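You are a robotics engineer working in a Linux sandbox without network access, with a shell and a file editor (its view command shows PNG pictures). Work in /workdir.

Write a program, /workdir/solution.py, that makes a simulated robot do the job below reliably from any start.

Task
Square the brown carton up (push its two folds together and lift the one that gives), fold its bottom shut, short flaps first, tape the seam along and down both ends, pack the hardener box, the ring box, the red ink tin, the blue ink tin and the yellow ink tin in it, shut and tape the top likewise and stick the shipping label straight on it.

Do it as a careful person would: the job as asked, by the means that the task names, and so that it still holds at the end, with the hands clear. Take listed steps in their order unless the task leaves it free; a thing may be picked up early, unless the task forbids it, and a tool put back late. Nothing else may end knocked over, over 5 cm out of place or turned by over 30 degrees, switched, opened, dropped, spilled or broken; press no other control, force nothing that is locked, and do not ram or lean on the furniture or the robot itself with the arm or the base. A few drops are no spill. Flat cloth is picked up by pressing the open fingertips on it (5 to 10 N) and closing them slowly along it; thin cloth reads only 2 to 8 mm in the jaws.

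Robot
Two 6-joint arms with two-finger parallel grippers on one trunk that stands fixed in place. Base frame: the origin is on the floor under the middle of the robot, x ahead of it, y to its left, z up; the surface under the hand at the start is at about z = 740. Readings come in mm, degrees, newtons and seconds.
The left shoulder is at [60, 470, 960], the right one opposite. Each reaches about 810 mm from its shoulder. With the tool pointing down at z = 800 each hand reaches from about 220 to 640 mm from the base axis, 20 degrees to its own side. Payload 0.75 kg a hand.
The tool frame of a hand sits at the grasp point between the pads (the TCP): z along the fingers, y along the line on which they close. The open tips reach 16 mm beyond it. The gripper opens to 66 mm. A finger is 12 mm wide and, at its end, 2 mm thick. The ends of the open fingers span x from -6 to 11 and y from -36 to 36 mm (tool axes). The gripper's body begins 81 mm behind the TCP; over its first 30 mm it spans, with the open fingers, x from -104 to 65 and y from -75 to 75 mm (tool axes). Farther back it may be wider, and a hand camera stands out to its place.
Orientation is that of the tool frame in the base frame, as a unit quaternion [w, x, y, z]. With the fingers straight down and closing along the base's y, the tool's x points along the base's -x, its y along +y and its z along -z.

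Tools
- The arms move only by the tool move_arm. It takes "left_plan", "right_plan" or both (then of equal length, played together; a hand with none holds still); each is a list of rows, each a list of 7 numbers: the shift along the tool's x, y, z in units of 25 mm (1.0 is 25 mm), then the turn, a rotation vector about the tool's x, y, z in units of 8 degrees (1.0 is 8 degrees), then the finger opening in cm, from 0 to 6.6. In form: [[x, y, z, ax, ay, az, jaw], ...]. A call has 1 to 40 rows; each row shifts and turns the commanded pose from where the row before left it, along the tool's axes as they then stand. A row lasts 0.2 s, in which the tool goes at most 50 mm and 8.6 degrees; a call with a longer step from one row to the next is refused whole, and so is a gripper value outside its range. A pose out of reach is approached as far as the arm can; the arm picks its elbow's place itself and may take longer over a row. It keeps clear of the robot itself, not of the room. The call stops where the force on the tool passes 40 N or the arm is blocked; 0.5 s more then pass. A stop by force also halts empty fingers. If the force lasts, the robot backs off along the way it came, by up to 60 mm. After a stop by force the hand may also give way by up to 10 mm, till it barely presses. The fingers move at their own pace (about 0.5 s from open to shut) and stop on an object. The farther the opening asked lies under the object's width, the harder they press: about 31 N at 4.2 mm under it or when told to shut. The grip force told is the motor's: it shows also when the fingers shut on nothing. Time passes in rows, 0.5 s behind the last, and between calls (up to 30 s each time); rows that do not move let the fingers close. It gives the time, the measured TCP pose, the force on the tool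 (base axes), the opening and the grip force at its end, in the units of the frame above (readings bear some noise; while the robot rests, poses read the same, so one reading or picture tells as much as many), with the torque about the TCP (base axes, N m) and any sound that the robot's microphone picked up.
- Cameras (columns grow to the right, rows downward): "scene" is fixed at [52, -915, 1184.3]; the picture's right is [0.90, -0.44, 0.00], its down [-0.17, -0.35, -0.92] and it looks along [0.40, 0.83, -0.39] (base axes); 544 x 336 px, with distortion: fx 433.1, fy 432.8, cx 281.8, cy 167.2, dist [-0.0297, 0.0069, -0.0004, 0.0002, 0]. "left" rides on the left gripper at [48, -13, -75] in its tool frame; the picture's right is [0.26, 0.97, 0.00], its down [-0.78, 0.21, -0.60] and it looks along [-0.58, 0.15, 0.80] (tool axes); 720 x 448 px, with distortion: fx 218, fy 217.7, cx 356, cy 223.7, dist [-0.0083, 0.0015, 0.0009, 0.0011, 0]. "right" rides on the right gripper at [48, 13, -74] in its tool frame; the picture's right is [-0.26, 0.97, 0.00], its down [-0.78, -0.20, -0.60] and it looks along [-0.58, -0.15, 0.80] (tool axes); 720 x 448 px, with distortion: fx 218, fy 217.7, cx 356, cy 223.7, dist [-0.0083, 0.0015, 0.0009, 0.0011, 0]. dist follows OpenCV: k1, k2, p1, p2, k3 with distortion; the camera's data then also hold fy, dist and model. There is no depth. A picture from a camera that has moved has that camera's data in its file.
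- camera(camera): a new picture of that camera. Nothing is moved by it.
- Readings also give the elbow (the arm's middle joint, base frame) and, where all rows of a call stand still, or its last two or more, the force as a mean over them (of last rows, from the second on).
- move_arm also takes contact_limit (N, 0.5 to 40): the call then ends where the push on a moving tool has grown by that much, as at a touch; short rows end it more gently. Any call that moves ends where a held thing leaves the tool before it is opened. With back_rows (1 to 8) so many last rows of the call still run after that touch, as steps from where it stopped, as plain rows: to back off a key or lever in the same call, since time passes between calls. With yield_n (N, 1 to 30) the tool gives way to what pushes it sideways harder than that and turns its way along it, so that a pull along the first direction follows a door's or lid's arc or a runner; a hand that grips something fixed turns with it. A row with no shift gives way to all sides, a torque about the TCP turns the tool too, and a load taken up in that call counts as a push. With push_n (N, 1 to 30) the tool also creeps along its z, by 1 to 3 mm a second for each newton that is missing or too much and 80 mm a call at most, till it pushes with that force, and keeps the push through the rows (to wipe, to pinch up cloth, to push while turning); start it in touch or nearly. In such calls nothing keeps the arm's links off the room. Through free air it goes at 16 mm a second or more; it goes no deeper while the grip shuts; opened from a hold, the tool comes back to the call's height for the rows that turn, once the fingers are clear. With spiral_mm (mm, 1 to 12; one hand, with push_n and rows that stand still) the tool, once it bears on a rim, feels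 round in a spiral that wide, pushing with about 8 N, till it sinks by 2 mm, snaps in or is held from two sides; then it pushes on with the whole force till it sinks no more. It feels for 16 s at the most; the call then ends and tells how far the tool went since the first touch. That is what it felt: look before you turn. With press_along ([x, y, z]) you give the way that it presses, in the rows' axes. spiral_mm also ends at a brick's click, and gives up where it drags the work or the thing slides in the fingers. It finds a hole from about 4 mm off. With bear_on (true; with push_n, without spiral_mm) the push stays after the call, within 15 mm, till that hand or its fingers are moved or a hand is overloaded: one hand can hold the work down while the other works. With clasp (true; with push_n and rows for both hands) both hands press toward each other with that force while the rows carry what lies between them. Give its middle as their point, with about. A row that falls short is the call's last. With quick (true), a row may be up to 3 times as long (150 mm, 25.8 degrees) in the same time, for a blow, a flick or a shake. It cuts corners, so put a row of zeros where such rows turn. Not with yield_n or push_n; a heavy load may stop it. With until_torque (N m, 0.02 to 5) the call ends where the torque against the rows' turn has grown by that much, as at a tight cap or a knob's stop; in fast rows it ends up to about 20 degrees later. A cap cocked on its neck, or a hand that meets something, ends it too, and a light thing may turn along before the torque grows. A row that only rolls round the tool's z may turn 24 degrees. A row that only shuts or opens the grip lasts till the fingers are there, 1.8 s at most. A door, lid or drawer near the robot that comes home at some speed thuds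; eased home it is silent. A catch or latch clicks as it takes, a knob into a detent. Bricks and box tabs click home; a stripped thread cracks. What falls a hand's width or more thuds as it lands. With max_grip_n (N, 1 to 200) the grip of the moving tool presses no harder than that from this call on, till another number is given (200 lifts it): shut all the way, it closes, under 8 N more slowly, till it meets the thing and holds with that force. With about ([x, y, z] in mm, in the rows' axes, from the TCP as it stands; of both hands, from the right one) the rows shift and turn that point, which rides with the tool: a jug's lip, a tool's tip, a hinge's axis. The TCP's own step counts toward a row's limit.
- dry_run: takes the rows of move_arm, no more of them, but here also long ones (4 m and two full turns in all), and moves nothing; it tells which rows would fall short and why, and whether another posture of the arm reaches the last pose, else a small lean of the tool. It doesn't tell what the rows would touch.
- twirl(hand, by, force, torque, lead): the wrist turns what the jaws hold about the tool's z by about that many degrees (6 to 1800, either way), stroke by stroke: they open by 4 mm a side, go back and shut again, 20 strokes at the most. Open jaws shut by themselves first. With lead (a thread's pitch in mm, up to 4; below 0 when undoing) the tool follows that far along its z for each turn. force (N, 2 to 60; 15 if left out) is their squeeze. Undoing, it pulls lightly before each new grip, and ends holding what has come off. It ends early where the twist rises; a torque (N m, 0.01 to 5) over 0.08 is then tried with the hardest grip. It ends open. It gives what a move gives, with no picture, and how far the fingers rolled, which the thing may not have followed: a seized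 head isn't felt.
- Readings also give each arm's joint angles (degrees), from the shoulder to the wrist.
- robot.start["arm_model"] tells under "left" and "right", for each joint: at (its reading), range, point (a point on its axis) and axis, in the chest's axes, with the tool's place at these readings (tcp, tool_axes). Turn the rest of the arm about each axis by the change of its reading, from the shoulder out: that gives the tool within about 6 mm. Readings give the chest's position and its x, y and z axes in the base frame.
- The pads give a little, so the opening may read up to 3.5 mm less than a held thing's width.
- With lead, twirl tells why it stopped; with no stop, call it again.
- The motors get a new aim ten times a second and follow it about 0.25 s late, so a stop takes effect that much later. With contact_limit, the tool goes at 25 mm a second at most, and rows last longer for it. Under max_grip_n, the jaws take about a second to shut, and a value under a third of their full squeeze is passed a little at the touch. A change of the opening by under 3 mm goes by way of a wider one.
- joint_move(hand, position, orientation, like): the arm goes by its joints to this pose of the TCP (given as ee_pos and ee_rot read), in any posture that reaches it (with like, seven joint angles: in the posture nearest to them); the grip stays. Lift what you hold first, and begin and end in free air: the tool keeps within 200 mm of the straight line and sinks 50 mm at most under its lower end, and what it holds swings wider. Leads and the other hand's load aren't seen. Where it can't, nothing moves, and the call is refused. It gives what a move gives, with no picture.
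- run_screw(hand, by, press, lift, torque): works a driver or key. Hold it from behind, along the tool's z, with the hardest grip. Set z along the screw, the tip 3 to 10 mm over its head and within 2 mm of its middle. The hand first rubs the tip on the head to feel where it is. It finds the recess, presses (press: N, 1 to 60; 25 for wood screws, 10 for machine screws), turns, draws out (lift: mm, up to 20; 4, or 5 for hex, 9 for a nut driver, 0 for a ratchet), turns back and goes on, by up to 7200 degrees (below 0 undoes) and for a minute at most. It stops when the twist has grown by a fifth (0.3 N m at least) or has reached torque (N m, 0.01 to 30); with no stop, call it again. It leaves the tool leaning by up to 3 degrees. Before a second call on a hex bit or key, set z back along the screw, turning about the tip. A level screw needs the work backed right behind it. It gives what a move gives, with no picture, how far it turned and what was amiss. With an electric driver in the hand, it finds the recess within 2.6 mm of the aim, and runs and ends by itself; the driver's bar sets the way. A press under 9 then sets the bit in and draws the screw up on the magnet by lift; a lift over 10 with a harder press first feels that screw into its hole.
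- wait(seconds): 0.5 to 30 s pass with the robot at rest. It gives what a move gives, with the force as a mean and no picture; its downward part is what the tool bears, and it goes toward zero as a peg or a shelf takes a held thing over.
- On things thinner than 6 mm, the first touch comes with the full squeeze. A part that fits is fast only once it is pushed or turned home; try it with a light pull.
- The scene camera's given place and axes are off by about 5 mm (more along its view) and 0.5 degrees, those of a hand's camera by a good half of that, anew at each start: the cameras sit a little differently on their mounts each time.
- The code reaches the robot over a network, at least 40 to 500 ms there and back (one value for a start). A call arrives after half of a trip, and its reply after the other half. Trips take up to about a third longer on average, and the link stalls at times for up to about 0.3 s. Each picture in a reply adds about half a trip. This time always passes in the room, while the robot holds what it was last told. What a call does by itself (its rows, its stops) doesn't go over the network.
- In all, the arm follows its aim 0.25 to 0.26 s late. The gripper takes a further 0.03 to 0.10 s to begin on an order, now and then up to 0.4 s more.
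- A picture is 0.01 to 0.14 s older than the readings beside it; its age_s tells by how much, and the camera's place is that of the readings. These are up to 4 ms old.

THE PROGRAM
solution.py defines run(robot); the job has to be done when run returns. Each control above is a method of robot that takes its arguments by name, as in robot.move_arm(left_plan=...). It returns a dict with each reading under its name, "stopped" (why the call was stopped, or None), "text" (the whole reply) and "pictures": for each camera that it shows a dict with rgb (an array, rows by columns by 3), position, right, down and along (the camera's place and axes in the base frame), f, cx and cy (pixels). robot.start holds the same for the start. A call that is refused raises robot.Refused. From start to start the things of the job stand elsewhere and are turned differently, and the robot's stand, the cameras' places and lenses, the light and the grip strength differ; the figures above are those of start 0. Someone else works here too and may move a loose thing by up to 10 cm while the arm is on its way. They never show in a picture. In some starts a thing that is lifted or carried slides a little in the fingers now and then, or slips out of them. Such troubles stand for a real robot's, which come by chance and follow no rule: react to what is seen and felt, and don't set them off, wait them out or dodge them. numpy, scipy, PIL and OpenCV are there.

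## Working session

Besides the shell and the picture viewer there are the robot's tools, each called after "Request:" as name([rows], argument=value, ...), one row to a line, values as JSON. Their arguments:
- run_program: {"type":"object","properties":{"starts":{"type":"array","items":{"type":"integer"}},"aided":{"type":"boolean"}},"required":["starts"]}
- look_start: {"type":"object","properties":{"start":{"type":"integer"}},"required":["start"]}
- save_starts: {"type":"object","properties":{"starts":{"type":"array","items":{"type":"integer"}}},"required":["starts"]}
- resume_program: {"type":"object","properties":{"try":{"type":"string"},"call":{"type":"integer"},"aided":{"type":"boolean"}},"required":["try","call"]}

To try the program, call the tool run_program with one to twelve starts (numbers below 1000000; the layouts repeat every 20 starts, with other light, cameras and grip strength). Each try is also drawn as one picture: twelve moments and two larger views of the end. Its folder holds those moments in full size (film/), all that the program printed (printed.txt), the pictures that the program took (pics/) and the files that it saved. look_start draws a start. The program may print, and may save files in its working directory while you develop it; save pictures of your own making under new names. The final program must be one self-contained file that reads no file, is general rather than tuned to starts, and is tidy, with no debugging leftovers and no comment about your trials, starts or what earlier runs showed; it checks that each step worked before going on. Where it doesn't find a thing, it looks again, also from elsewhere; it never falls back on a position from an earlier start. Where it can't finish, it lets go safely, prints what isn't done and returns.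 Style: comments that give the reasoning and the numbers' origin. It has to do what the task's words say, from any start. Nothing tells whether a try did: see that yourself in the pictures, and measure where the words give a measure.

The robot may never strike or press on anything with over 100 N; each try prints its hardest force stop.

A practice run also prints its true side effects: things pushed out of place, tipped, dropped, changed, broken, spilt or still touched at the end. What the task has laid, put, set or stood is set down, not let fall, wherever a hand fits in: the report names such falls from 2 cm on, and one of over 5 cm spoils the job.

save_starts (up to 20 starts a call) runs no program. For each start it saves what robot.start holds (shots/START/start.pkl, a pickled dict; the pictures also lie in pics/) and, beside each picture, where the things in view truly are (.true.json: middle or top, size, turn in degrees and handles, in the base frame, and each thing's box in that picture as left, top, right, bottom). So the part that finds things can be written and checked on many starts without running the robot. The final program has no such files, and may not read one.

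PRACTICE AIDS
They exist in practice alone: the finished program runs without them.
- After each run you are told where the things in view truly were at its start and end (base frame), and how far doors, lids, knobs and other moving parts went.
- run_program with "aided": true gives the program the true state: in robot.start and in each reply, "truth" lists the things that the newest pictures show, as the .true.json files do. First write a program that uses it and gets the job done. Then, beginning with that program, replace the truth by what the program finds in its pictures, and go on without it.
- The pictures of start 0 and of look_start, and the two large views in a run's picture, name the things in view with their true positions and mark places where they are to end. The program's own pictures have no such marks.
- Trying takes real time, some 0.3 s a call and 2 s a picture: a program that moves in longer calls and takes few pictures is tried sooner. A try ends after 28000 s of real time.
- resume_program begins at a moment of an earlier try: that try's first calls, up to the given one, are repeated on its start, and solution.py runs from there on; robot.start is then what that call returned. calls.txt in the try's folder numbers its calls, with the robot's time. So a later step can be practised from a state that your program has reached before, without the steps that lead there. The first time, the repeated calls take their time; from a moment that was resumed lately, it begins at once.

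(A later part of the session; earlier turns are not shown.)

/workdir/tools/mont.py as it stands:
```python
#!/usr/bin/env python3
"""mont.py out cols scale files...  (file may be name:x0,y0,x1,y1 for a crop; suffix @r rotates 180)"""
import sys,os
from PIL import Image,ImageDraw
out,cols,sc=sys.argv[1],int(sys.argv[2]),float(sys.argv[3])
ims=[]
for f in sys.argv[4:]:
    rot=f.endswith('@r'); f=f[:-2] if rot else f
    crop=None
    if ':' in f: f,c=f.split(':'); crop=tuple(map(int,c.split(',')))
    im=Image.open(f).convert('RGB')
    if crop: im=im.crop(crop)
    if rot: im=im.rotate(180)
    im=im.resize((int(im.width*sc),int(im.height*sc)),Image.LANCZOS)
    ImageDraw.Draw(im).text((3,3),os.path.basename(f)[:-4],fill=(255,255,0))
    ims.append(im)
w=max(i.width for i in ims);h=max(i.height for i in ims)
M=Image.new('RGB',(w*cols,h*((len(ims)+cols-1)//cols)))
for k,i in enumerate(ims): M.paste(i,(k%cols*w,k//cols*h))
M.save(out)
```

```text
truly, at the start (base frame, mm): brown carton middle [304.0, -153.0, 742.0], turned -92.0 degrees; hardener box middle [335.0, 230.0, 756.0], turned 79.0 degrees; brown carton inside top [260.0, -151.0, 823.0], turned -92.0 degrees; ring box middle [304.0, 92.0, 752.0], turned -8.0 degrees; ink tin middle [260.0, 15.0, 760.0], turned 6.0 degrees; ink tin middle [219.0, 92.0, 760.0], turned 3.0 degrees; ink tin middle [246.0, 203.0, 760.0], turned -6.0 degrees; shipping label middle [490.0, 101.0, 815.0], turned -114.0 degrees; label feeder middle [513.0, 90.0, 777.0], turned -114.0 degrees; brown carton left wall middle [305.0, -123.0, 748.0], turned to 2.0 degrees (shut 90.0, open 0.0); brown carton left top flap middle [393.0, -127.0, 748.0], turned to 0.0 degrees (shut 90.0, open 0.0); brown carton left bottom flap middle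 [218.0, -120.0, 748.0], turned to 0.0 degrees (shut 90.0, open 0.0); brown carton front top flap middle [395.0, -157.0, 742.0], turned to 0.0 degrees (shut 90.0, open 0.0); brown carton front bottom flap middle [213.0, -149.0, 742.0], turned to 0.0 degrees (shut 90.0, open 0.0); brown carton back wall middle [298.0, -313.0, 751.0], turned to 178.0 degrees (shut 90.0, open 0.0); brown carton back top flap middle [389.0, -317.0, 751.0], turned to 0.0 degrees (shut 90.0, open 0.0)
truly, at the end (base frame, mm): brown carton middle [330.0, -164.0, 792.0], turned 153.0 degrees; shipping label middle [383.0, -54.0, 845.0], turned -117.0 degrees; brown carton front top flap middle [348.0, -128.0, 843.0], turned to 90.5 degrees (shut 90.0, open 0.0); brown carton left top flap middle [431.0, -124.0, 837.0], turned to 92.5 degrees (shut 90.0, open 0.0); brown carton back top flap middle [386.0, -55.0, 843.0], turned to 90.4 degrees (shut 90.0, open 0.0); brown carton right top flap middle [304.0, -59.0, 835.0], turned to 95.8 degrees (shut 90.0, open 0.0); brown carton left wall middle [467.0, -142.0, 792.0], turned to 90.2 degrees (shut 90.0, open 0.0); brown carton right wall middle [268.0, -40.0, 792.0], turned to 90.2 degrees (shut 90.0, open 0.0); brown carton back wall middle [405.0, -19.0, 792.0], turned to 89.8 degrees (shut 90.0, open 0.0); brown carton front bottom flap middle [348.0, -128.0, 742.0], turned to 90.0 degrees (shut 90.0, open 0.0); label feeder middle [513.0, 90.0, 777.0], turned -114.0 degrees; carton leaflet middle [704.0, -247.0, 873.0], turned -90.0 degrees
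truly, parts that move: brown carton left wall turns from 90 (shut) to 0 (open) degrees: 2 at the start, 2 to 135 on the way, 90.2 at the end; brown carton left top flap turns from 90 (shut) to 0 (open) degrees: 0 at the start, 0 to 146.3 on the way, 92.5 at the end; brown carton left bottom flap turns from 90 (shut) to 0 (open) degrees: 0 at the start, 0 to 164.7 on the way, 89.8 at the end; brown carton front top flap turns from 90 (shut) to 0 (open) degrees: 0 at the start, -56.3 to 90.6 on the way, 90.5 at the end; brown carton front bottom flap turns from 90 (shut) to 0 (open) degrees: 0 at the start, -1.5 to 90.7 on the way, 90 at the end; brown carton back wall turns from 90 (shut) to 0 (open) degrees: 178 at the start, 45 to 178 on the way, 89.8 at the end; brown carton back top flap turns from 90 (shut) to 0 (open) degrees: 0 at the start, -54.2 to 90.6 on the way, 90.4 at the end; brown carton right top flap turns from 90 (shut) to 0 (open) degrees: -0 at the start, -0 to 163.3 on the way, 95.8 at the end
The carton is packed, taped at bottom and top, and labelled.

start 159: the program ran to its end; ended at 1056 s after 607 calls; force stops 0; side effects: none; picture: runs/103_start159/film.png
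truly, at the start (base frame, mm): brown carton middle [383.0, -134.0, 742.0], turned -87.0 degrees; hardener box middle [385.0, 304.0, 756.0], turned 80.0 degrees; brown carton inside top [339.0, -136.0, 823.0], turned -87.0 degrees; ring box middle [368.0, 128.0, 752.0], turned -78.0 degrees; ink tin middle [255.0, 55.0, 760.0], turned 9.0 degrees; ink tin middle [287.0, 146.0, 760.0], turned -3.0 degrees; ink tin middle [297.0, 237.0, 760.0], turned 158.0 degrees; shipping label middle [541.0, 66.0, 815.0], turned -118.0 degrees; brown carton left bottom flap middle [294.0, -108.0, 748.0], turned to 0.0 degrees (shut 90.0, open 0.0); brown carton left wall middle [382.0, -103.0, 748.0], turned to 2.0 degrees (shut 90.0, open 0.0); brown carton front bottom flap middle [292.0, -138.0, 742.0], turned to 0.0 degrees (shut 90.0, open 0.0); brown carton left top flap middle [469.0, -99.0, 748.0], turned to 0.0 degrees (shut 90.0, open 0.0); brown carton front top flap middle [474.0, -129.0, 742.0], turned to 0.0 degrees (shut 90.0, open 0.0); brown carton back bottom flap middle [300.0, -298.0, 751.0], turned to 0.0 degrees (shut 90.0, open 0.0); brown carton back wall middle [392.0, -293.0, 751.0], turned to 178.0 degrees (shut 90.0, open 0.0); label feeder middle [564.0, 54.0, 777.0], turned -118.0 degrees
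truly, at the end (base frame, mm): brown carton middle [328.0, -161.0, 792.0], turned 150.0 degrees; shipping label middle [384.0, -52.0, 845.0], turned -119.0 degrees; brown carton front top flap middle [348.0, -126.0, 843.0], turned to 90.5 degrees (shut 90.0, open 0.0); brown carton left top flap middle [430.0, -125.0, 837.0], turned to 93.2 degrees (shut 90.0, open 0.0); brown carton back top flap middle [388.0, -54.0, 843.0], turned to 90.5 degrees (shut 90.0, open 0.0); brown carton right top flap middle [306.0, -54.0, 834.0], turned to 97.1 degrees (shut 90.0, open 0.0); brown carton left wall middle [465.0, -145.0, 792.0], turned to 89.9 degrees (shut 90.0, open 0.0); brown carton right wall middle [271.0, -34.0, 792.0], turned to 89.9 degrees (shut 90.0, open 0.0); brown carton back wall middle [408.0, -19.0, 792.0], turned to 90.1 degrees (shut 90.0, open 0.0); label feeder middle [564.0, 54.0, 777.0], turned -118.0 degrees; red tape gun middle [427.0, -471.0, 769.0], turned 20.0 degrees
truly, parts that move: brown carton left bottom flap turns from 90 (shut) to 0 (open) degrees: 0 at the start, 0 to 164.3 on the way, 89.8 at the end; brown carton left wall turns from 90 (shut) to 0 (open) degrees: 2 at the start, 2 to 135 on the way, 89.9 at the end; brown carton front bottom flap turns from 90 (shut) to 0 (open) degrees: 0 at the start, -1.5 to 90.7 on the way, 90 at the end; brown carton left top flap turns from 90 (shut) to 0 (open) degrees: 0 at the start, 0 to 146.3 on the way, 93.2 at the end; brown carton front top flap turns from 90 (shut) to 0 (open) degrees: 0 at the start, -55.3 to 90.7 on the way, 90.5 at the end; brown carton back bottom flap turns from 90 (shut) to 0 (open) degrees: 0 at the start, -1.5 to 90.7 on the way, 90 at the end; brown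 carton back wall turns from 90 (shut) to 0 (open) degrees: 178 at the start, 45 to 178 on the way, 90.1 at the end; brown carton back top flap turns from 90 (shut) to 0 (open) degrees: 0 at the start, -54.4 to 90.7 on the way, 90.5 at the end
The carton is packed, taped at bottom and top, and labelled.

start 160: the program ran to its end; ended at 1297 s after 671 calls; force stops 0; side effects: none; picture: runs/103_start160/film.png
truly, at the start (base frame, mm): brown carton middle [351.0, -196.0, 742.0], turned -81.0 degrees; hardener box middle [546.0, 180.0, 756.0], turned 146.0 degrees; brown carton inside top [307.0, -203.0, 823.0], turned -81.0 degrees; ring box middle [474.0, -13.0, 752.0], turned -91.0 degrees; ink tin middle [317.0, -1.0, 760.0], turned 49.0 degrees; ink tin middle [433.0, 123.0, 760.0], turned 107.0 degrees; ink tin middle [365.0, 266.0, 760.0], turned -114.0 degrees; shipping label middle [560.0, 13.0, 815.0], turned -89.0 degrees; brown carton left wall middle [347.0, -166.0, 748.0], turned to 2.0 degrees (shut 90.0, open 0.0); brown carton left top flap middle [433.0, -153.0, 748.0], turned to 0.0 degrees (shut 90.0, open 0.0); brown carton left bottom flap middle [260.0, -180.0, 748.0], turned to 0.0 degrees (shut 90.0, open 0.0); brown carton front top flap middle [442.0, -182.0, 742.0], turned to 0.0 degrees (shut 90.0, open 0.0); brown carton front bottom flap middle [261.0, -210.0, 742.0], turned to 0.0 degrees (shut 90.0, open 0.0); brown carton back wall middle [376.0, -354.0, 751.0], turned to 178.0 degrees (shut 90.0, open 0.0); brown carton back top flap middle [466.0, -340.0, 751.0], turned to 0.0 degrees (shut 90.0, open 0.0); brown carton back bottom flap middle [286.0, -368.0, 751.0], turned to 0.0 degrees (shut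 90.0, open 0.0)
truly, at the end (base frame, mm): brown carton middle [329.0, -179.0, 792.0], turned 149.0 degrees; shipping label middle [392.0, -68.0, 845.0], turned -120.0 degrees; brown carton front top flap middle [350.0, -144.0, 843.0], turned to 90.4 degrees (shut 90.0, open 0.0); brown carton left top flap middle [432.0, -145.0, 838.0], turned to 92.2 degrees (shut 90.0, open 0.0); brown carton right top flap middle [309.0, -72.0, 834.0], turned to 97.0 degrees (shut 90.0, open 0.0); brown carton back top flap middle [391.0, -73.0, 843.0], turned to 90.4 degrees (shut 90.0, open 0.0); brown carton right wall middle [274.0, -51.0, 792.0], turned to 89.9 degrees (shut 90.0, open 0.0); brown carton left wall middle [467.0, -165.0, 792.0], turned to 89.9 degrees (shut 90.0, open 0.0); brown carton back wall middle [412.0, -38.0, 792.0], turned to 90.1 degrees (shut 90.0, open 0.0); label feeder middle [586.0, 14.0, 777.0], turned -89.0 degrees
truly, parts that move: brown carton left wall turns from 90 (shut) to 0 (open) degrees: 2 at the start, 2 to 115 on the way, 89.9 at the end; brown carton left top flap turns from 90 (shut) to 0 (open) degrees: 0 at the start, 0 to 146.3 on the way, 92.2 at the end; brown carton left bottom flap turns from 90 (shut) to 0 (open) degrees: 0 at the start, 0 to 158.4 on the way, 89.7 at the end; brown carton front top flap turns from 90 (shut) to 0 (open) degrees: 0 at the start, -54 to 90.6 on the way, 90.4 at the end; brown carton front bottom flap turns from 90 (shut) to 0 (open) degrees: 0 at the start, -0.9 to 90.5 on the way, 90 at the end; brown carton back wall turns from 90 (shut) to 0 (open) degrees: 178 at the start, 45 to 178 on the way, 90.1 at the end; brown carton back top flap turns from 90 (shut) to 0 (open) degrees: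 0 at the start, -53.7 to 90.7 on the way, 90.4 at the end; brown carton back bottom flap turns from 90 (shut) to 0 (open) degrees: 0 at the start, -1.3 to 90.5 on the way, 90 at the end
Trouble: an arm was stopped on its way (stopped in row 7 (left hand): the held thing left the tool; the commanded pose is now the measured one).
Trouble: the yellow ink tin slipped out of the hand.
The carton is packed, taped at bottom and top, and labelled.

start 161: the program ran to its end; ended at 1120 s after 696 calls; force stops 0; side effects: none; picture: runs/103_start161/film.png
truly, at the start (base frame, mm): brown carton middle [470.0, -99.0, 742.0], turned -68.0 degrees; hardener box middle [440.0, 152.0, 756.0], turned 86.0 degrees; brown carton inside top [429.0, -115.0, 823.0], turned -68.0 degrees; ring box middle [560.0, 288.0, 752.0], turned -149.0 degrees; ink tin middle [316.0, 87.0, 760.0], turned 7.0 degrees; ink tin middle [337.0, 169.0, 760.0], turned -21.0 degrees; ink tin middle [353.0, 308.0, 760.0], turned 129.0 degrees; shipping label middle [599.0, 119.0, 815.0], turned -73.0 degrees; brown carton left bottom flap middle [378.0, -103.0, 748.0], turned to 0.0 degrees (shut 90.0, open 0.0); brown carton front bottom flap middle [385.0, -132.0, 742.0], turned to 0.0 degrees (shut 90.0, open 0.0); brown carton left wall middle [459.0, -71.0, 748.0], turned to 2.0 degrees (shut 90.0, open 0.0); label feeder middle [624.0, 127.0, 777.0], turned -73.0 degrees; brown carton back bottom flap middle [444.0, -281.0, 751.0], turned to 0.0 degrees (shut 90.0, open 0.0); brown carton left top flap middle [540.0, -38.0, 748.0], turned to 0.0 degrees (shut 90.0, open 0.0); brown carton back wall middle [529.0, -247.0, 751.0], turned to 178.0 degrees (shut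 90.0, open 0.0); brown carton front top flap middle [555.0, -65.0, 742.0], turned to 0.0 degrees (shut 90.0, open 0.0)
truly, at the end (base frame, mm): brown carton middle [334.0, -159.0, 792.0], turned 152.0 degrees; shipping label middle [389.0, -48.0, 845.0], turned -117.0 degrees; red tape gun middle [497.0, -434.0, 769.0], turned 15.0 degrees; brown carton right top flap middle [309.0, -52.0, 838.0], turned to 92.2 degrees (shut 90.0, open 0.0); brown carton back top flap middle [390.0, -50.0, 843.0], turned to 90.3 degrees (shut 90.0, open 0.0); brown carton left wall middle [470.0, -139.0, 792.0], turned to 89.2 degrees (shut 90.0, open 0.0); brown carton front top flap middle [353.0, -123.0, 843.0], turned to 90.2 degrees (shut 90.0, open 0.0); brown carton right wall middle [273.0, -33.0, 792.0], turned to 89.2 degrees (shut 90.0, open 0.0); brown carton back wall middle [410.0, -14.0, 792.0], turned to 90.8 degrees (shut 90.0, open 0.0); brown carton front bottom flap middle [353.0, -123.0, 742.0], turned to 90.0 degrees (shut 90.0, open 0.0); carton leaflet middle [787.0, -241.0, 873.0], turned -82.0 degrees
truly, parts that move: brown carton left bottom flap turns from 90 (shut) to 0 (open) degrees: 0 at the start, 0 to 164.9 on the way, 89.8 at the end; brown carton front bottom flap turns from 90 (shut) to 0 (open) degrees: 0 at the start, -1.5 to 90.7 on the way, 90 at the end; brown carton left wall turns from 90 (shut) to 0 (open) degrees: 2 at the start, 2 to 135 on the way, 89.2 at the end; brown carton back bottom flap turns from 90 (shut) to 0 (open) degrees: 0 at the start, -1.5 to 90.7 on the way, 90.1 at the end; brown carton left top flap turns from 90 (shut) to 0 (open) degrees: 0 at the start, 0 to 146.2 on the way, 90 at the end; brown carton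 back wall turns from 90 (shut) to 0 (open) degrees: 178 at the start, 45 to 178 on the way, 90.8 at the end; brown carton front top flap turns from 90 (shut) to 0 (open) degrees: 0 at the start, -55.6 to 90.4 on the way, 90.2 at the end; brown carton right bottom flap turns from 90 (shut) to 0 (open) degrees: -0 at the start, -0 to 162 on the way, 89.8 at the end
The carton is packed, taped at bottom and top, and labelled.

start 162: the program ran to its end; ended at 1152 s after 635 calls; force stops 0; side effects: none; picture: runs/103_start162/film.png
truly, at the start (base frame, mm): brown carton middle [348.0, -116.0, 742.0], turned -93.0 degrees; hardener box middle [376.0, 311.0, 756.0], turned 22.0 degrees; brown carton inside top [304.0, -114.0, 823.0], turned -93.0 degrees; ring box middle [407.0, 53.0, 752.0], turned -162.0 degrees; ink tin middle [279.0, 57.0, 760.0], turned -16.0 degrees; ink tin middle [354.0, 161.0, 760.0], turned 30.0 degrees; ink tin middle [432.0, 135.0, 760.0], turned 3.0 degrees; shipping label middle [522.0, 93.0, 815.0], turned -105.0 degrees; brown carton left wall middle [350.0, -86.0, 748.0], turned to 2.0 degrees (shut 90.0, open 0.0); brown carton left bottom flap middle [262.0, -82.0, 748.0], turned to 0.0 degrees (shut 90.0, open 0.0); brown carton front bottom flap middle [257.0, -112.0, 742.0], turned to 0.0 degrees (shut 90.0, open 0.0); brown carton left top flap middle [437.0, -90.0, 748.0], turned to 0.0 degrees (shut 90.0, open 0.0); brown carton front top flap middle [440.0, -120.0, 742.0], turned to 0.0 degrees (shut 90.0, open 0.0); brown carton back wall middle [341.0, -276.0, 751.0], turned to 178.0 degrees (shut 90.0, open 0.0); brown carton back bottom flap middle [250.0, -272.0, 751.0], turned to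 0.0 degrees (shut 90.0, open 0.0); brown carton back top flap middle [432.0, -280.0, 751.0], turned to 0.0 degrees (shut 90.0, open 0.0)
truly, at the end (base frame, mm): brown carton middle [322.0, -162.0, 792.0], turned 151.0 degrees; shipping label middle [380.0, -52.0, 845.0], turned -119.0 degrees; brown carton front top flap middle [342.0, -126.0, 843.0], turned to 90.4 degrees (shut 90.0, open 0.0); brown carton left top flap middle [427.0, -125.0, 836.0], turned to 95.1 degrees (shut 90.0, open 0.0); brown carton back top flap middle [385.0, -56.0, 843.0], turned to 90.4 degrees (shut 90.0, open 0.0); brown carton right top flap middle [301.0, -58.0, 835.0], turned to 96.2 degrees (shut 90.0, open 0.0); brown carton left wall middle [462.0, -145.0, 792.0], turned to 91.4 degrees (shut 90.0, open 0.0); brown carton right wall middle [266.0, -37.0, 792.0], turned to 91.4 degrees (shut 90.0, open 0.0); brown carton back wall middle [405.0, -21.0, 792.0], turned to 88.6 degrees (shut 90.0, open 0.0); label feeder middle [548.0, 87.0, 777.0], turned -105.0 degrees; red tape gun middle [440.0, -463.0, 769.0], turned 13.0 degrees
truly, parts that move: brown carton left wall turns from 90 (shut) to 0 (open) degrees: 2 at the start, 2 to 119.4 on the way, 91.4 at the end; brown carton left bottom flap turns from 90 (shut) to 0 (open) degrees: 0 at the start, 0 to 164.2 on the way, 89.8 at the end; brown carton front bottom flap turns from 90 (shut) to 0 (open) degrees: 0 at the start, -0.3 to 90.6 on the way, 90 at the end; brown carton left top flap turns from 90 (shut) to 0 (open) degrees: 0 at the start, 0 to 160.2 on the way, 95.1 at the end; brown carton front top flap turns from 90 (shut) to 0 (open) degrees: 0 at the start, -53.9 to 90.5 on the way, 90.4 at the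 end; brown carton back wall turns from 90 (shut) to 0 (open) degrees: 178 at the start, 45 to 178 on the way, 88.6 at the end; brown carton back bottom flap turns from 90 (shut) to 0 (open) degrees: 0 at the start, -0.3 to 90.6 on the way, 90 at the end; brown carton back top flap turns from 90 (shut) to 0 (open) degrees: 0 at the start, -53.4 to 90.5 on the way, 90.4 at the end
Trouble: an arm was stopped on its way (stopped in row 5 (left hand): the held thing left the tool; the commanded pose is now the measured one).
Trouble: the red ink tin slipped out of the hand.
Trouble: the tape gun slipped out of the hand.
The carton is packed, taped at bottom and top, and labelled.

start 163: the program ran to its end; ended at 1046 s after 647 calls; force stops 0; side effects: none; picture: runs/103_start163/film.png
truly, at the start (base frame, mm): brown carton middle [388.0, -225.0, 742.0], turned -77.0 degrees; hardener box middle [424.0, 220.0, 756.0], turned 122.0 degrees; brown carton inside top [344.0, -235.0, 823.0], turned -77.0 degrees; ring box middle [447.0, -31.0, 752.0], turned -15.0 degrees; ink tin middle [331.0, -44.0, 760.0], turned -61.0 degrees; ink tin middle [311.0, 73.0, 760.0], turned -17.0 degrees; ink tin middle [397.0, 89.0, 760.0], turned -13.0 degrees; shipping label middle [556.0, 157.0, 815.0], turned -74.0 degrees; brown carton back wall middle [424.0, -381.0, 751.0], turned to 178.0 degrees (shut 90.0, open 0.0); brown carton back top flap middle [513.0, -360.0, 751.0], turned to 0.0 degrees (shut 90.0, open 0.0); brown carton front top flap middle [476.0, -204.0, 742.0], turned to 0.0 degrees (shut 90.0, open 0.0); brown carton right wall middle [431.0, -410.0, 745.0], turned to 2.0 degrees (shut 90.0, open 0.0); brown carton left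 wall middle [381.0, -196.0, 748.0], turned to 2.0 degrees (shut 90.0, open 0.0); brown carton right top flap middle [516.0, -390.0, 745.0], turned to -0.0 degrees (shut 90.0, open 0.0); brown carton left top flap middle [466.0, -176.0, 748.0], turned to 0.0 degrees (shut 90.0, open 0.0); brown carton back bottom flap middle [336.0, -402.0, 751.0], turned to 0.0 degrees (shut 90.0, open 0.0)
truly, at the end (base frame, mm): brown carton middle [326.0, -166.0, 792.0], turned 150.0 degrees; shipping label middle [385.0, -57.0, 845.0], turned -119.0 degrees; brown carton front top flap middle [346.0, -130.0, 843.0], turned to 90.5 degrees (shut 90.0, open 0.0); brown carton left top flap middle [428.0, -130.0, 837.0], turned to 93.7 degrees (shut 90.0, open 0.0); brown carton back top flap middle [387.0, -59.0, 843.0], turned to 90.5 degrees (shut 90.0, open 0.0); brown carton right top flap middle [304.0, -59.0, 835.0], turned to 95.4 degrees (shut 90.0, open 0.0); brown carton left wall middle [463.0, -150.0, 792.0], turned to 90.0 degrees (shut 90.0, open 0.0); brown carton right wall middle [269.0, -39.0, 792.0], turned to 90.0 degrees (shut 90.0, open 0.0); brown carton back wall middle [407.0, -24.0, 792.0], turned to 90.0 degrees (shut 90.0, open 0.0); brown carton front bottom flap middle [346.0, -130.0, 742.0], turned to 90.0 degrees (shut 90.0, open 0.0); carton leaflet middle [703.0, -211.0, 873.0], turned -96.0 degrees; label feeder middle [581.0, 164.0, 777.0], turned -74.0 degrees
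truly, parts that move: brown carton back wall turns from 90 (shut) to 0 (open) degrees: 178 at the start, 45 to 178 on the way, 90 at the end; brown carton back top flap turns from 90 (shut) to 0 (open) degrees: 0 at the start, -55.4 to 90.6 on the way, 90.5 at the end; brown carton front top flap turns from 90 (shut) to 0 (open) degrees: 0 at the start, -52.6 to 90.6 on the way, 90.5 at the end; brown carton right wall turns from 90 (shut) to 0 (open) degrees: 2 at the start, 2 to 135 on the way, 90 at the end; brown carton left wall turns from 90 (shut) to 0 (open) degrees: 2 at the start, 2 to 135 on the way, 90 at the end; brown carton right top flap turns from 90 (shut) to 0 (open) degrees: -0 at the start, -0 to 161.6 on the way, 95.4 at the end; brown carton left top flap turns from 90 (shut) to 0 (open) degrees: 0 at the start, 0 to 158.4 on the way, 93.7 at the end; brown carton back bottom flap turns from 90 (shut) to 0 (open) degrees: 0 at the start, 0 to 90.8 on the way, 90.1 at the end
The carton is packed, taped at bottom and top, and labelled.
```

```bash
cd /workdir; ls runs/103_start152/pics/*.png | tail -45 | xargs -n1 basename | tr '\n' ' '; echo; ls runs/103_start153/pics/*.png | head -50 | xargs -n1 basename | tr '\n' ' '; echo; cat runs/103_start153/pics/$(ls runs/103_start153/pics | grep json | sed -n 5p); echo; cat tools/lib.py; cat exp/all.py; sed -n 1,200p src/dev.py | head -120
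```

```text
476_left.png 477_right.png 479_left.png 483_left.png 490_left.png 500_left.png 501_right.png 503_left.png 505_left.png 507_left.png 509_left.png 511_left.png 513_left.png 519_left.png 520_right.png 522_left.png 524_left.png 526_left.png 528_left.png 530_left.png 532_left.png 537_left.png 538_right.png 540_left.png 542_left.png 545_left.png 547_left.png 549_left.png 551_left.png 556_left.png 557_right.png 559_left.png 561_left.png 563_left.png 565_left.png 567_left.png 569_left.png 575_left.png 576_right.png 578_left.png 580_left.png 582_left.png 584_left.png 586_left.png 588_left.png 
000_left.png 000_right.png 000_scene.png 002_left.png 003_right.png 006_left.png 007_right.png 010_left.png 011_right.png 013_left.png 014_right.png 017_left.png 018_right.png 021_left.png 022_right.png 024_left.png 025_right.png 028_left.png 029_right.png 030_scene.png 033_left.png 035_left.png 037_left.png 040_left.png 043_left.png 048_left.png 049_right.png 051_left.png 052_right.png 055_left.png 056_right.png 058_left.png 059_right.png 062_left.png 063_right.png 066_left.png 067_right.png 069_left.png 070_right.png 073_left.png 074_right.png 075_scene.png 078_left.png 080_left.png 082_left.png 085_left.png 087_left.png 092_left.png 093_right.png 095_left.png 
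{"position": [515.2, -263.9, 1030.9], "right": [0.6852, -0.7065, 0.1772], "down": [-0.6992, -0.5698, 0.4317], "along": [-0.204, -0.4197, -0.8844], "f": 218.0, "cx": 356.0, "cy": 223.7, "fy": 217.7, "dist": [-0.0083, 0.0015, 0.0009, 0.0011, 0], "model": "radial", "age_s": 0.069}
import pickle,sys,glob,json,os
for _f in sorted(glob.glob('/workdir/src/[a-y]_*.py')): exec(compile(open(_f).read(),_f,'exec'))
np.set_printoptions(precision=1,suppress=True,linewidth=200)
def load(run):
    d=pickle.load(open(run+'/log.pkl','rb'))
    return d['start'],d['log']
def pic(run,e):
    (c,p),=e['reply']['pictures'].items()
    return c,dict(p,rgb=cv2.imread(run+'/'+p['file'])[:,:,::-1])
def aims(st,L):
    """yield (entry, {side:(q,q_aim)}) for the move calls of a whole (not resumed) run"""
    A={s:forward(s,np.delete(st[s+'_joint angles'],2)) for s in SIDES}
    for e in L:
        if e['call']!='move_arm': continue
        r=e['reply'];o={}
        for s in SIDES:
            q=np.delete(r[s+'_joint angles'],2)
            for row in e['kw'].get(s+'_plan',[]): A[s]=A[s]@Pose(vec(*row[:3])*25,from_rotvec(vec(*row[3:6])*8))
            if r['stopped']: A[s]=forward(s,q)
            o[s]=(q,inverse(s,A[s],q))
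        yield e,o
def survey_dir(s): return f'/workdir/runs/{40+s//10:03d}_start{s}'
def all_truth(st,L):
    T={}
    for r in [st]+[e['reply'] for e in L]:
        for t in r.get('truth',[]): T[(t['name'],tuple(t['centre'])) if t['name']=='ink tin' else t['name']]=t
    return T
class _Still:
    def __init__(self,st): self.start=st
def views_of(run,rig=None,want=None):
    st,L=load(run); rig=rig or Rig(_Still(st)); out=[]
    for a in rig.arms.values(): a.read(st)
    for e in L:
        if e['call']=='camera':
            if want is None or e['n'] in want:
                c,p=pic(run,e); v=View(rig,c,p); v.n=e['n']; v.truth=e['reply'].get('truth'); out.append(v)
        elif 'left_joint angles' in e['reply']:
            for a in rig.arms.values(): a.read(e['reply']); a.jaw=a.width
    return rig,out,all_truth(st,L)
def grid(ims,cols):
    h=max(i.shape[0] for i in ims); w=max(i.shape[1] for i in ims); M=np.zeros((h*-(-len(ims)//cols),w*cols,3),np.uint8)
    for k,i in enumerate(ims): M[k//cols*h:k//cols*h+i.shape[0],k%cols*w:k%cols*w+i.shape[1]]=i if i.ndim==3 else i[...,None]
    return M
def show(ims,cols,sc=1,name='/workdir/tmp/m.png'):
    cv2.imwrite(name,cv2.resize(grid(ims,cols),None,fx=sc,fy=sc,interpolation=cv2.INTER_AREA)[:,:,::-1])
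def calibrated(s):
    rig,V,T=views_of(survey_dir(s)); d=pickle.load(open(f'/workdir/tmp/cal{s}.pkl','rb')); rig.white=d['white']
    for k,a in rig.arms.items(): a.offsets,a.sag,b=d['cal'][k]; a.base=Pose(*b)
    for k,m in d['mounts'].items(): rig.mounts[k]=Pose(*m)
    for v in V: v.place()
    return rig,V,T,d['flat']
def drawn(v,parts,blocks=(),reach=4,crop=None,z=2):
    im=cv2.resize(v.rgb,None,fx=z,fy=z,interpolation=cv2.INTER_CUBIC); allp=[]
    for paint,solids in parts:
        o=Outline(v,solids,paint,reach,blocks); at=v.project(o.points(np.vstack(solids)))
        for a,e,op,f in zip(at,o.edge,o.open,o.found):
            if op: cv2.circle(im,tuple(np.int32(np.round((a+.5)*z-.5))),1,(0,255,0) if f and np.linalg.norm(a-e)<2 else (255,0,255),-1); allp.append(a)
    if crop:
        c=np.mean(allp,0) if allp else vec(360,224); x=int(np.clip(c[0]-crop/2,0,v.width-crop)*z); y=int(np.clip(c[1]-crop/2,0,v.height-crop)*z)
        im=im[y:y+int(crop*z),x:x+int(crop*z)]
    return im
def state(path):
    g=globals(); src=open('/workdir/src/dev.py').read(); g['_pk']=pickle
    exec(src[src.index('def thaw'):src.index('def gauge')],g)
    return thaw(path)[1]
def seen(ck,run,want):
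    D=state(ck); rig,V,T=views_of('/workdir/runs/'+run,D['rig'],want); return D,D['bench'],V
def unrolled(v,c):
    s,y=np.meshgrid(np.arange(-215,215.),np.arange(83,-84.,-1)); over=np.maximum(np.abs(s)-HALF_LENGTH,0)
    P=c.pose@np.stack([np.clip(s,-HALF_LENGTH,HALF_LENGTH),y,HALF_HEIGHT-over],-1); N=np.where(over[...,None]>0,np.sign(s)[...,None]*X,Z)@c.pose.R.T
    im=sample(v.rgb,v.project(P))*(((v.pose.p-P)*N).sum(-1)>0)[...,None]; im=np.uint8(255*(im/255)**0.7)
    im[83,::4]=im[59,::8]=im[107,::8]=255
    for k in (-164,-114,114,164): im[::4,215+k]=255
    return im
def note(*a,**k): pass
def tell(*a,**k): pass
def latest(name,pat='runs/[01]*'):
    import re; out={}
    for p in sorted(glob.glob(f'/workdir/{pat}/ck_{name}.pkl')):
        if int(p.split('/')[3][:3])>=88: out[int(re.search(r'start(\d+)',p).group(1))%20]=p[len('/workdir/runs/'):]
    return dict(sorted(out.items()))

def main(bench): steps(bench)


import pickle as _pk, time as _tm
class Logged:
    """Development wrapper: logs every call."""
    def __init__(self, robot, base=0):
        self._r=robot; self.start=robot.start; self.Refused=robot.Refused; self.n=base; self.log=[]; self.truth={}
        self._take(robot.start); self.last=robot.start; self.t0=_tm.time(); self.time=robot.start.get('time',0)
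    def _take(self,r):
        if r.get('pictures'): self.fresh=r.get('truth',[])
        for t in r.get('truth',[]):
            self.truth[t['name']]=dict(t,n=self.n) if r.get('pictures') or t['name'] not in self.truth else self.truth[t['name']]
    def __getattr__(self,name):
        f=getattr(self._r,name)
        def call(**kw):
            self.n+=1
            r=f(**kw); self._take(r); self.last=r; self.time=r.get('time',self.time)
            e={k:v for k,v in r.items() if k!='pictures'}
            e['pictures']={}
            for c,p in r.get('pictures',{}).items():
                fn=f'c{self.n:03d}_{c}.png'
                if not MOCK: cv2.imwrite(fn,p['rgb'][:,:,::-1])
                e['pictures'][c]={**{k:v for k,v in p.items() if k!='rgb'},'file':fn}
            self.log.append(dict(n=self.n,call=name,kw=kw,reply=e,wall=_tm.time()-self.t0))
            for ln in r.get('text','').split('\n'):
                if 'out of reach' in ln: say(ln[:200])
            if r.get('stopped'): say('stopped:',r['stopped'])
            if r.get('heard'): say('heard',r['heard'])
            return r
        return call
    def dump(self):
        _pk.dump(dict(start={k:v for k,v in self.start.items()},log=self.log),open('log.pkl','wb'))
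np.set_printoptions(precision=1,suppress=True,linewidth=200)
DEV={}; MOCK=False; RESUME=None
def say(*a):
    r=DEV['rig'].robot; ln=' '.join([f'[{r.n} {r.time:.0f}s]',*[('%.2f'%x if isinstance(x,float) else str(x)) for x in a]])
    if MOCK: print(ln)
    else: open('dev.txt','a').write(ln+'\n')
def note(what,vals):
    say(' .',what,*[f'P{v.p.round()}z{v.R[:,2].round(2).tolist()}y{v.yaw:.0f}' if isinstance(v,Pose) else v.round() if isinstance(v,np.ndarray) and v.size>3 else v for v in vals if isinstance(v,(Pose,np.ndarray,float,int,str))])
def checkpoint(name):
    rig,bench=DEV['rig'],DEV['bench']; r=rig.robot
    if r.truth and r.log and r.log[-1]['call']!='move_arm': rig.stay(rig.left)
    memo={}
    def enc(o):
        if isinstance(o,(View,Logged)): return None
        if isinstance(o,dict): return {k:enc(v) for k,v in o.items()}
        if isinstance(o,(list,tuple)): return type(o)(enc(v) for v in o)
        if type(o).__name__ in globals() and hasattr(o,'__dict__'):
            if id(o) not in memo: memo[id(o)]=m={'__class__':type(o).__name__}; m.update(enc(o.__dict__))
            return memo[id(o)]
        return o
    _pk.dump(dict(n=r.n,truth=r.truth,dev=enc(DEV)),open(f'ck_{name}.pkl','wb'))
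    say(f'CHECKPOINT {name} wall={_tm.time()-r.t0:.0f}')
def thaw(path):
    d=_pk.load(open('/workdir/runs/'+path,'rb')); memo={}
    def dec(o):
        if isinstance(o,dict) and '__class__' in o:
            if id(o) not in memo:
                memo[id(o)]=x=object.__new__(globals()[o['__class__']]); x.__dict__.update({k:dec(v) for k,v in o.items() if k!='__class__'})
            return memo[id(o)]
        if isinstance(o,dict): return {k:dec(v) for k,v in o.items()}
        if isinstance(o,(list,tuple)): return type(o)(dec(v) for v in o)
        return o
    return d,dec(d['dev'])
def gauge():
    T=DEV['rig'].robot.truth
    if 'brown carton back wall' in T:
        t=T['brown carton']; b=T['brown carton back wall']
        DEV['G']=DEV['bench'].carton.pose@Pose([1.3,0,0])@on_table(*t['centre'][:2],atan2(b['pivot'][1]-t['centre'][1],b['pivot'][0]-t['centre'][0])).inv()
def tell(tag='',cam=None):
    if MOCK: return
    rig=DEV['rig']; r=rig.robot
    for c in (cam or '').split() if r.truth else (): rig.look(c)
    T=r.truth; s=tag+':'
    for a in rig.arms.values(): s+=f' {a.side[0].upper()} err{a.pose.p-a.goal.p} F{a.force.round()} w{a.width:.0f}'
    def now(n):
        n='brown carton '+n
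        return ('%.0f'%T[n]['now']+('' if r.n-T[n].get('n',0)<4 else '?')) if n in T else '-'
    if 'G' in DEV and 'brown carton left wall' in T:
        a,b=[DEV['G']@vec(*T[f'brown carton {k} wall']['centre']) for k in SIDES]
        s+=f" | C{((a+b)/2).round()} y{atan2(*(b-a)[1::-1]):.1f}"
        s+=' W '+now('left wall')+'/'+now('right wall')+' B '+' '.join(now(k+' bottom flap') for k in ('left','right','front','back'))+' T '+' '.join(now(k+' top flap') for k in ('left','right','front','back'))
    say(s)
def run(robot):
    if RESUME:
        d,dev=thaw(RESUME); DEV.update(dev); rig=DEV['rig']; rig.robot=Logged(robot,d['n']); rig.robot.truth={**d['truth'],**rig.robot.truth}
    else:
        DEV['rig']=rig=Rig(Logged(robot)); DEV['bench']=Bench(rig)
    b=DEV['bench']; fresh=Bench(rig)
    for t,f in zip([b.gun,b.feeder,b.leaflet,*b.items],[fresh.gun,fresh.feeder,fresh.leaflet,*fresh.items]): vars(t).update({k:v for k,v in vars(f).items() if k!='pose'})
    b.gun.__class__=TapeGun
    for t in b.tins: t.__class__=InkTin
    for k,v in vars(fresh).items(): vars(b).setdefault(k,v)
    try: main(DEV['bench'])
    except Exception:
        import traceback; tb='\n'.join(l for l in traceback.format_exc().split('\n') if not l.startswith('    '))[-600:]; MOCK or print(tb); say(tb)
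    finally: rig.robot.dump()
def gshow(tag,cams='scene'):
    tell(tag,cams)
    if MOCK: return
    rig=DEV['rig']; b=DEV['bench']; g=rig.robot.truth.get('red tape gun'); P=(rig.right.pose@b.gun_grip.inv()).moved(b.gun_shift)
    say('      roller',b.carton.pose.inv()@(P@ROLLER),'gun err',g and P.inv()@(DEV['G']@vec(*g['centre']))-vec(-141.5,47,29),[t for t in rig.robot.fresh if 'tape' in t['name'] and 'gun' not in t['name']] or '')
def ishow(item=None):
    if MOCK: return
    r=DEV['rig'].robot; b=DEV['bench']; T=r.truth
    if 'G' not in DEV: return
    a,c=[DEV['G']@vec(*T[f'brown carton {k} wall']['centre']) for k in SIDES]; C=Pose((a+c)/2,rot_z(wrap(atan2(*(c-a)[1::-1]),180)))
    seen={}
    for e in r.log[-3:]:
        for t in e['reply'].get('truth',[]) if e['reply']['pictures'] else []:
            if 'centre' not in t: continue
            p=C.inv()@(DEV['G']@vec(*t['centre']))
            if 'carton' not in t['name'] and abs(p[0])<130 and abs(p[1])<100: seen[tuple(p.round())]=f"{t['name'][:4]}{p.round()}t{t.get('tilt')}"
    say('   true',*seen.values())
def lshow(tag,cams='left right scene'):
    tell(tag,cams)
    if MOCK or 'G' not in DEV: return
    rig=DEV['rig']; b=DEV['bench']; g=rig.robot.truth.get('shipping label'); p=DEV['G']@vec(*g['centre'])
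    say('      label',rig.robot.n-g['n'],'in carton',b.carton.pose.inv()@p,'in tool',rig.left.pose.inv()@p,{k:v for k,v in g.items() if k not in('name','n','centre')})
```

```bash
cd /workdir && P=runs/103_start153/pics; python3 tools/mont.py tmp/m.png 3 0.6 $P/033_left.png $P/035_left.png $P/037_left.png $P/040_left.png $P/043_left.png $P/030_scene.png; ls runs/103_start152/pics/*.png | xargs -n1 basename | awk -F_ '$1>390 && $1<480' | tr '\n' ' '; P=runs/103_start152/pics; python3 tools/mont.py tmp/m2.png 3 0.6 $P/479_left.png $P/483_left.png $P/490_left.png $P/500_left.png $P/503_left.png $P/505_left.png $P/507_left.png $P/509_left.png $P/511_left.png
```

```text
405_left.png 406_right.png 407_scene.png 410_left.png 411_right.png 413_left.png 416_left.png 420_left.png 422_left.png 424_left.png 427_left.png 433_left.png 434_right.png 435_scene.png 445_left.png 446_right.png 448_left.png 452_left.png 465_left.png 467_left.png 469_left.png 471_left.png 473_left.png 476_left.png 477_right.png 479_left.png 
```

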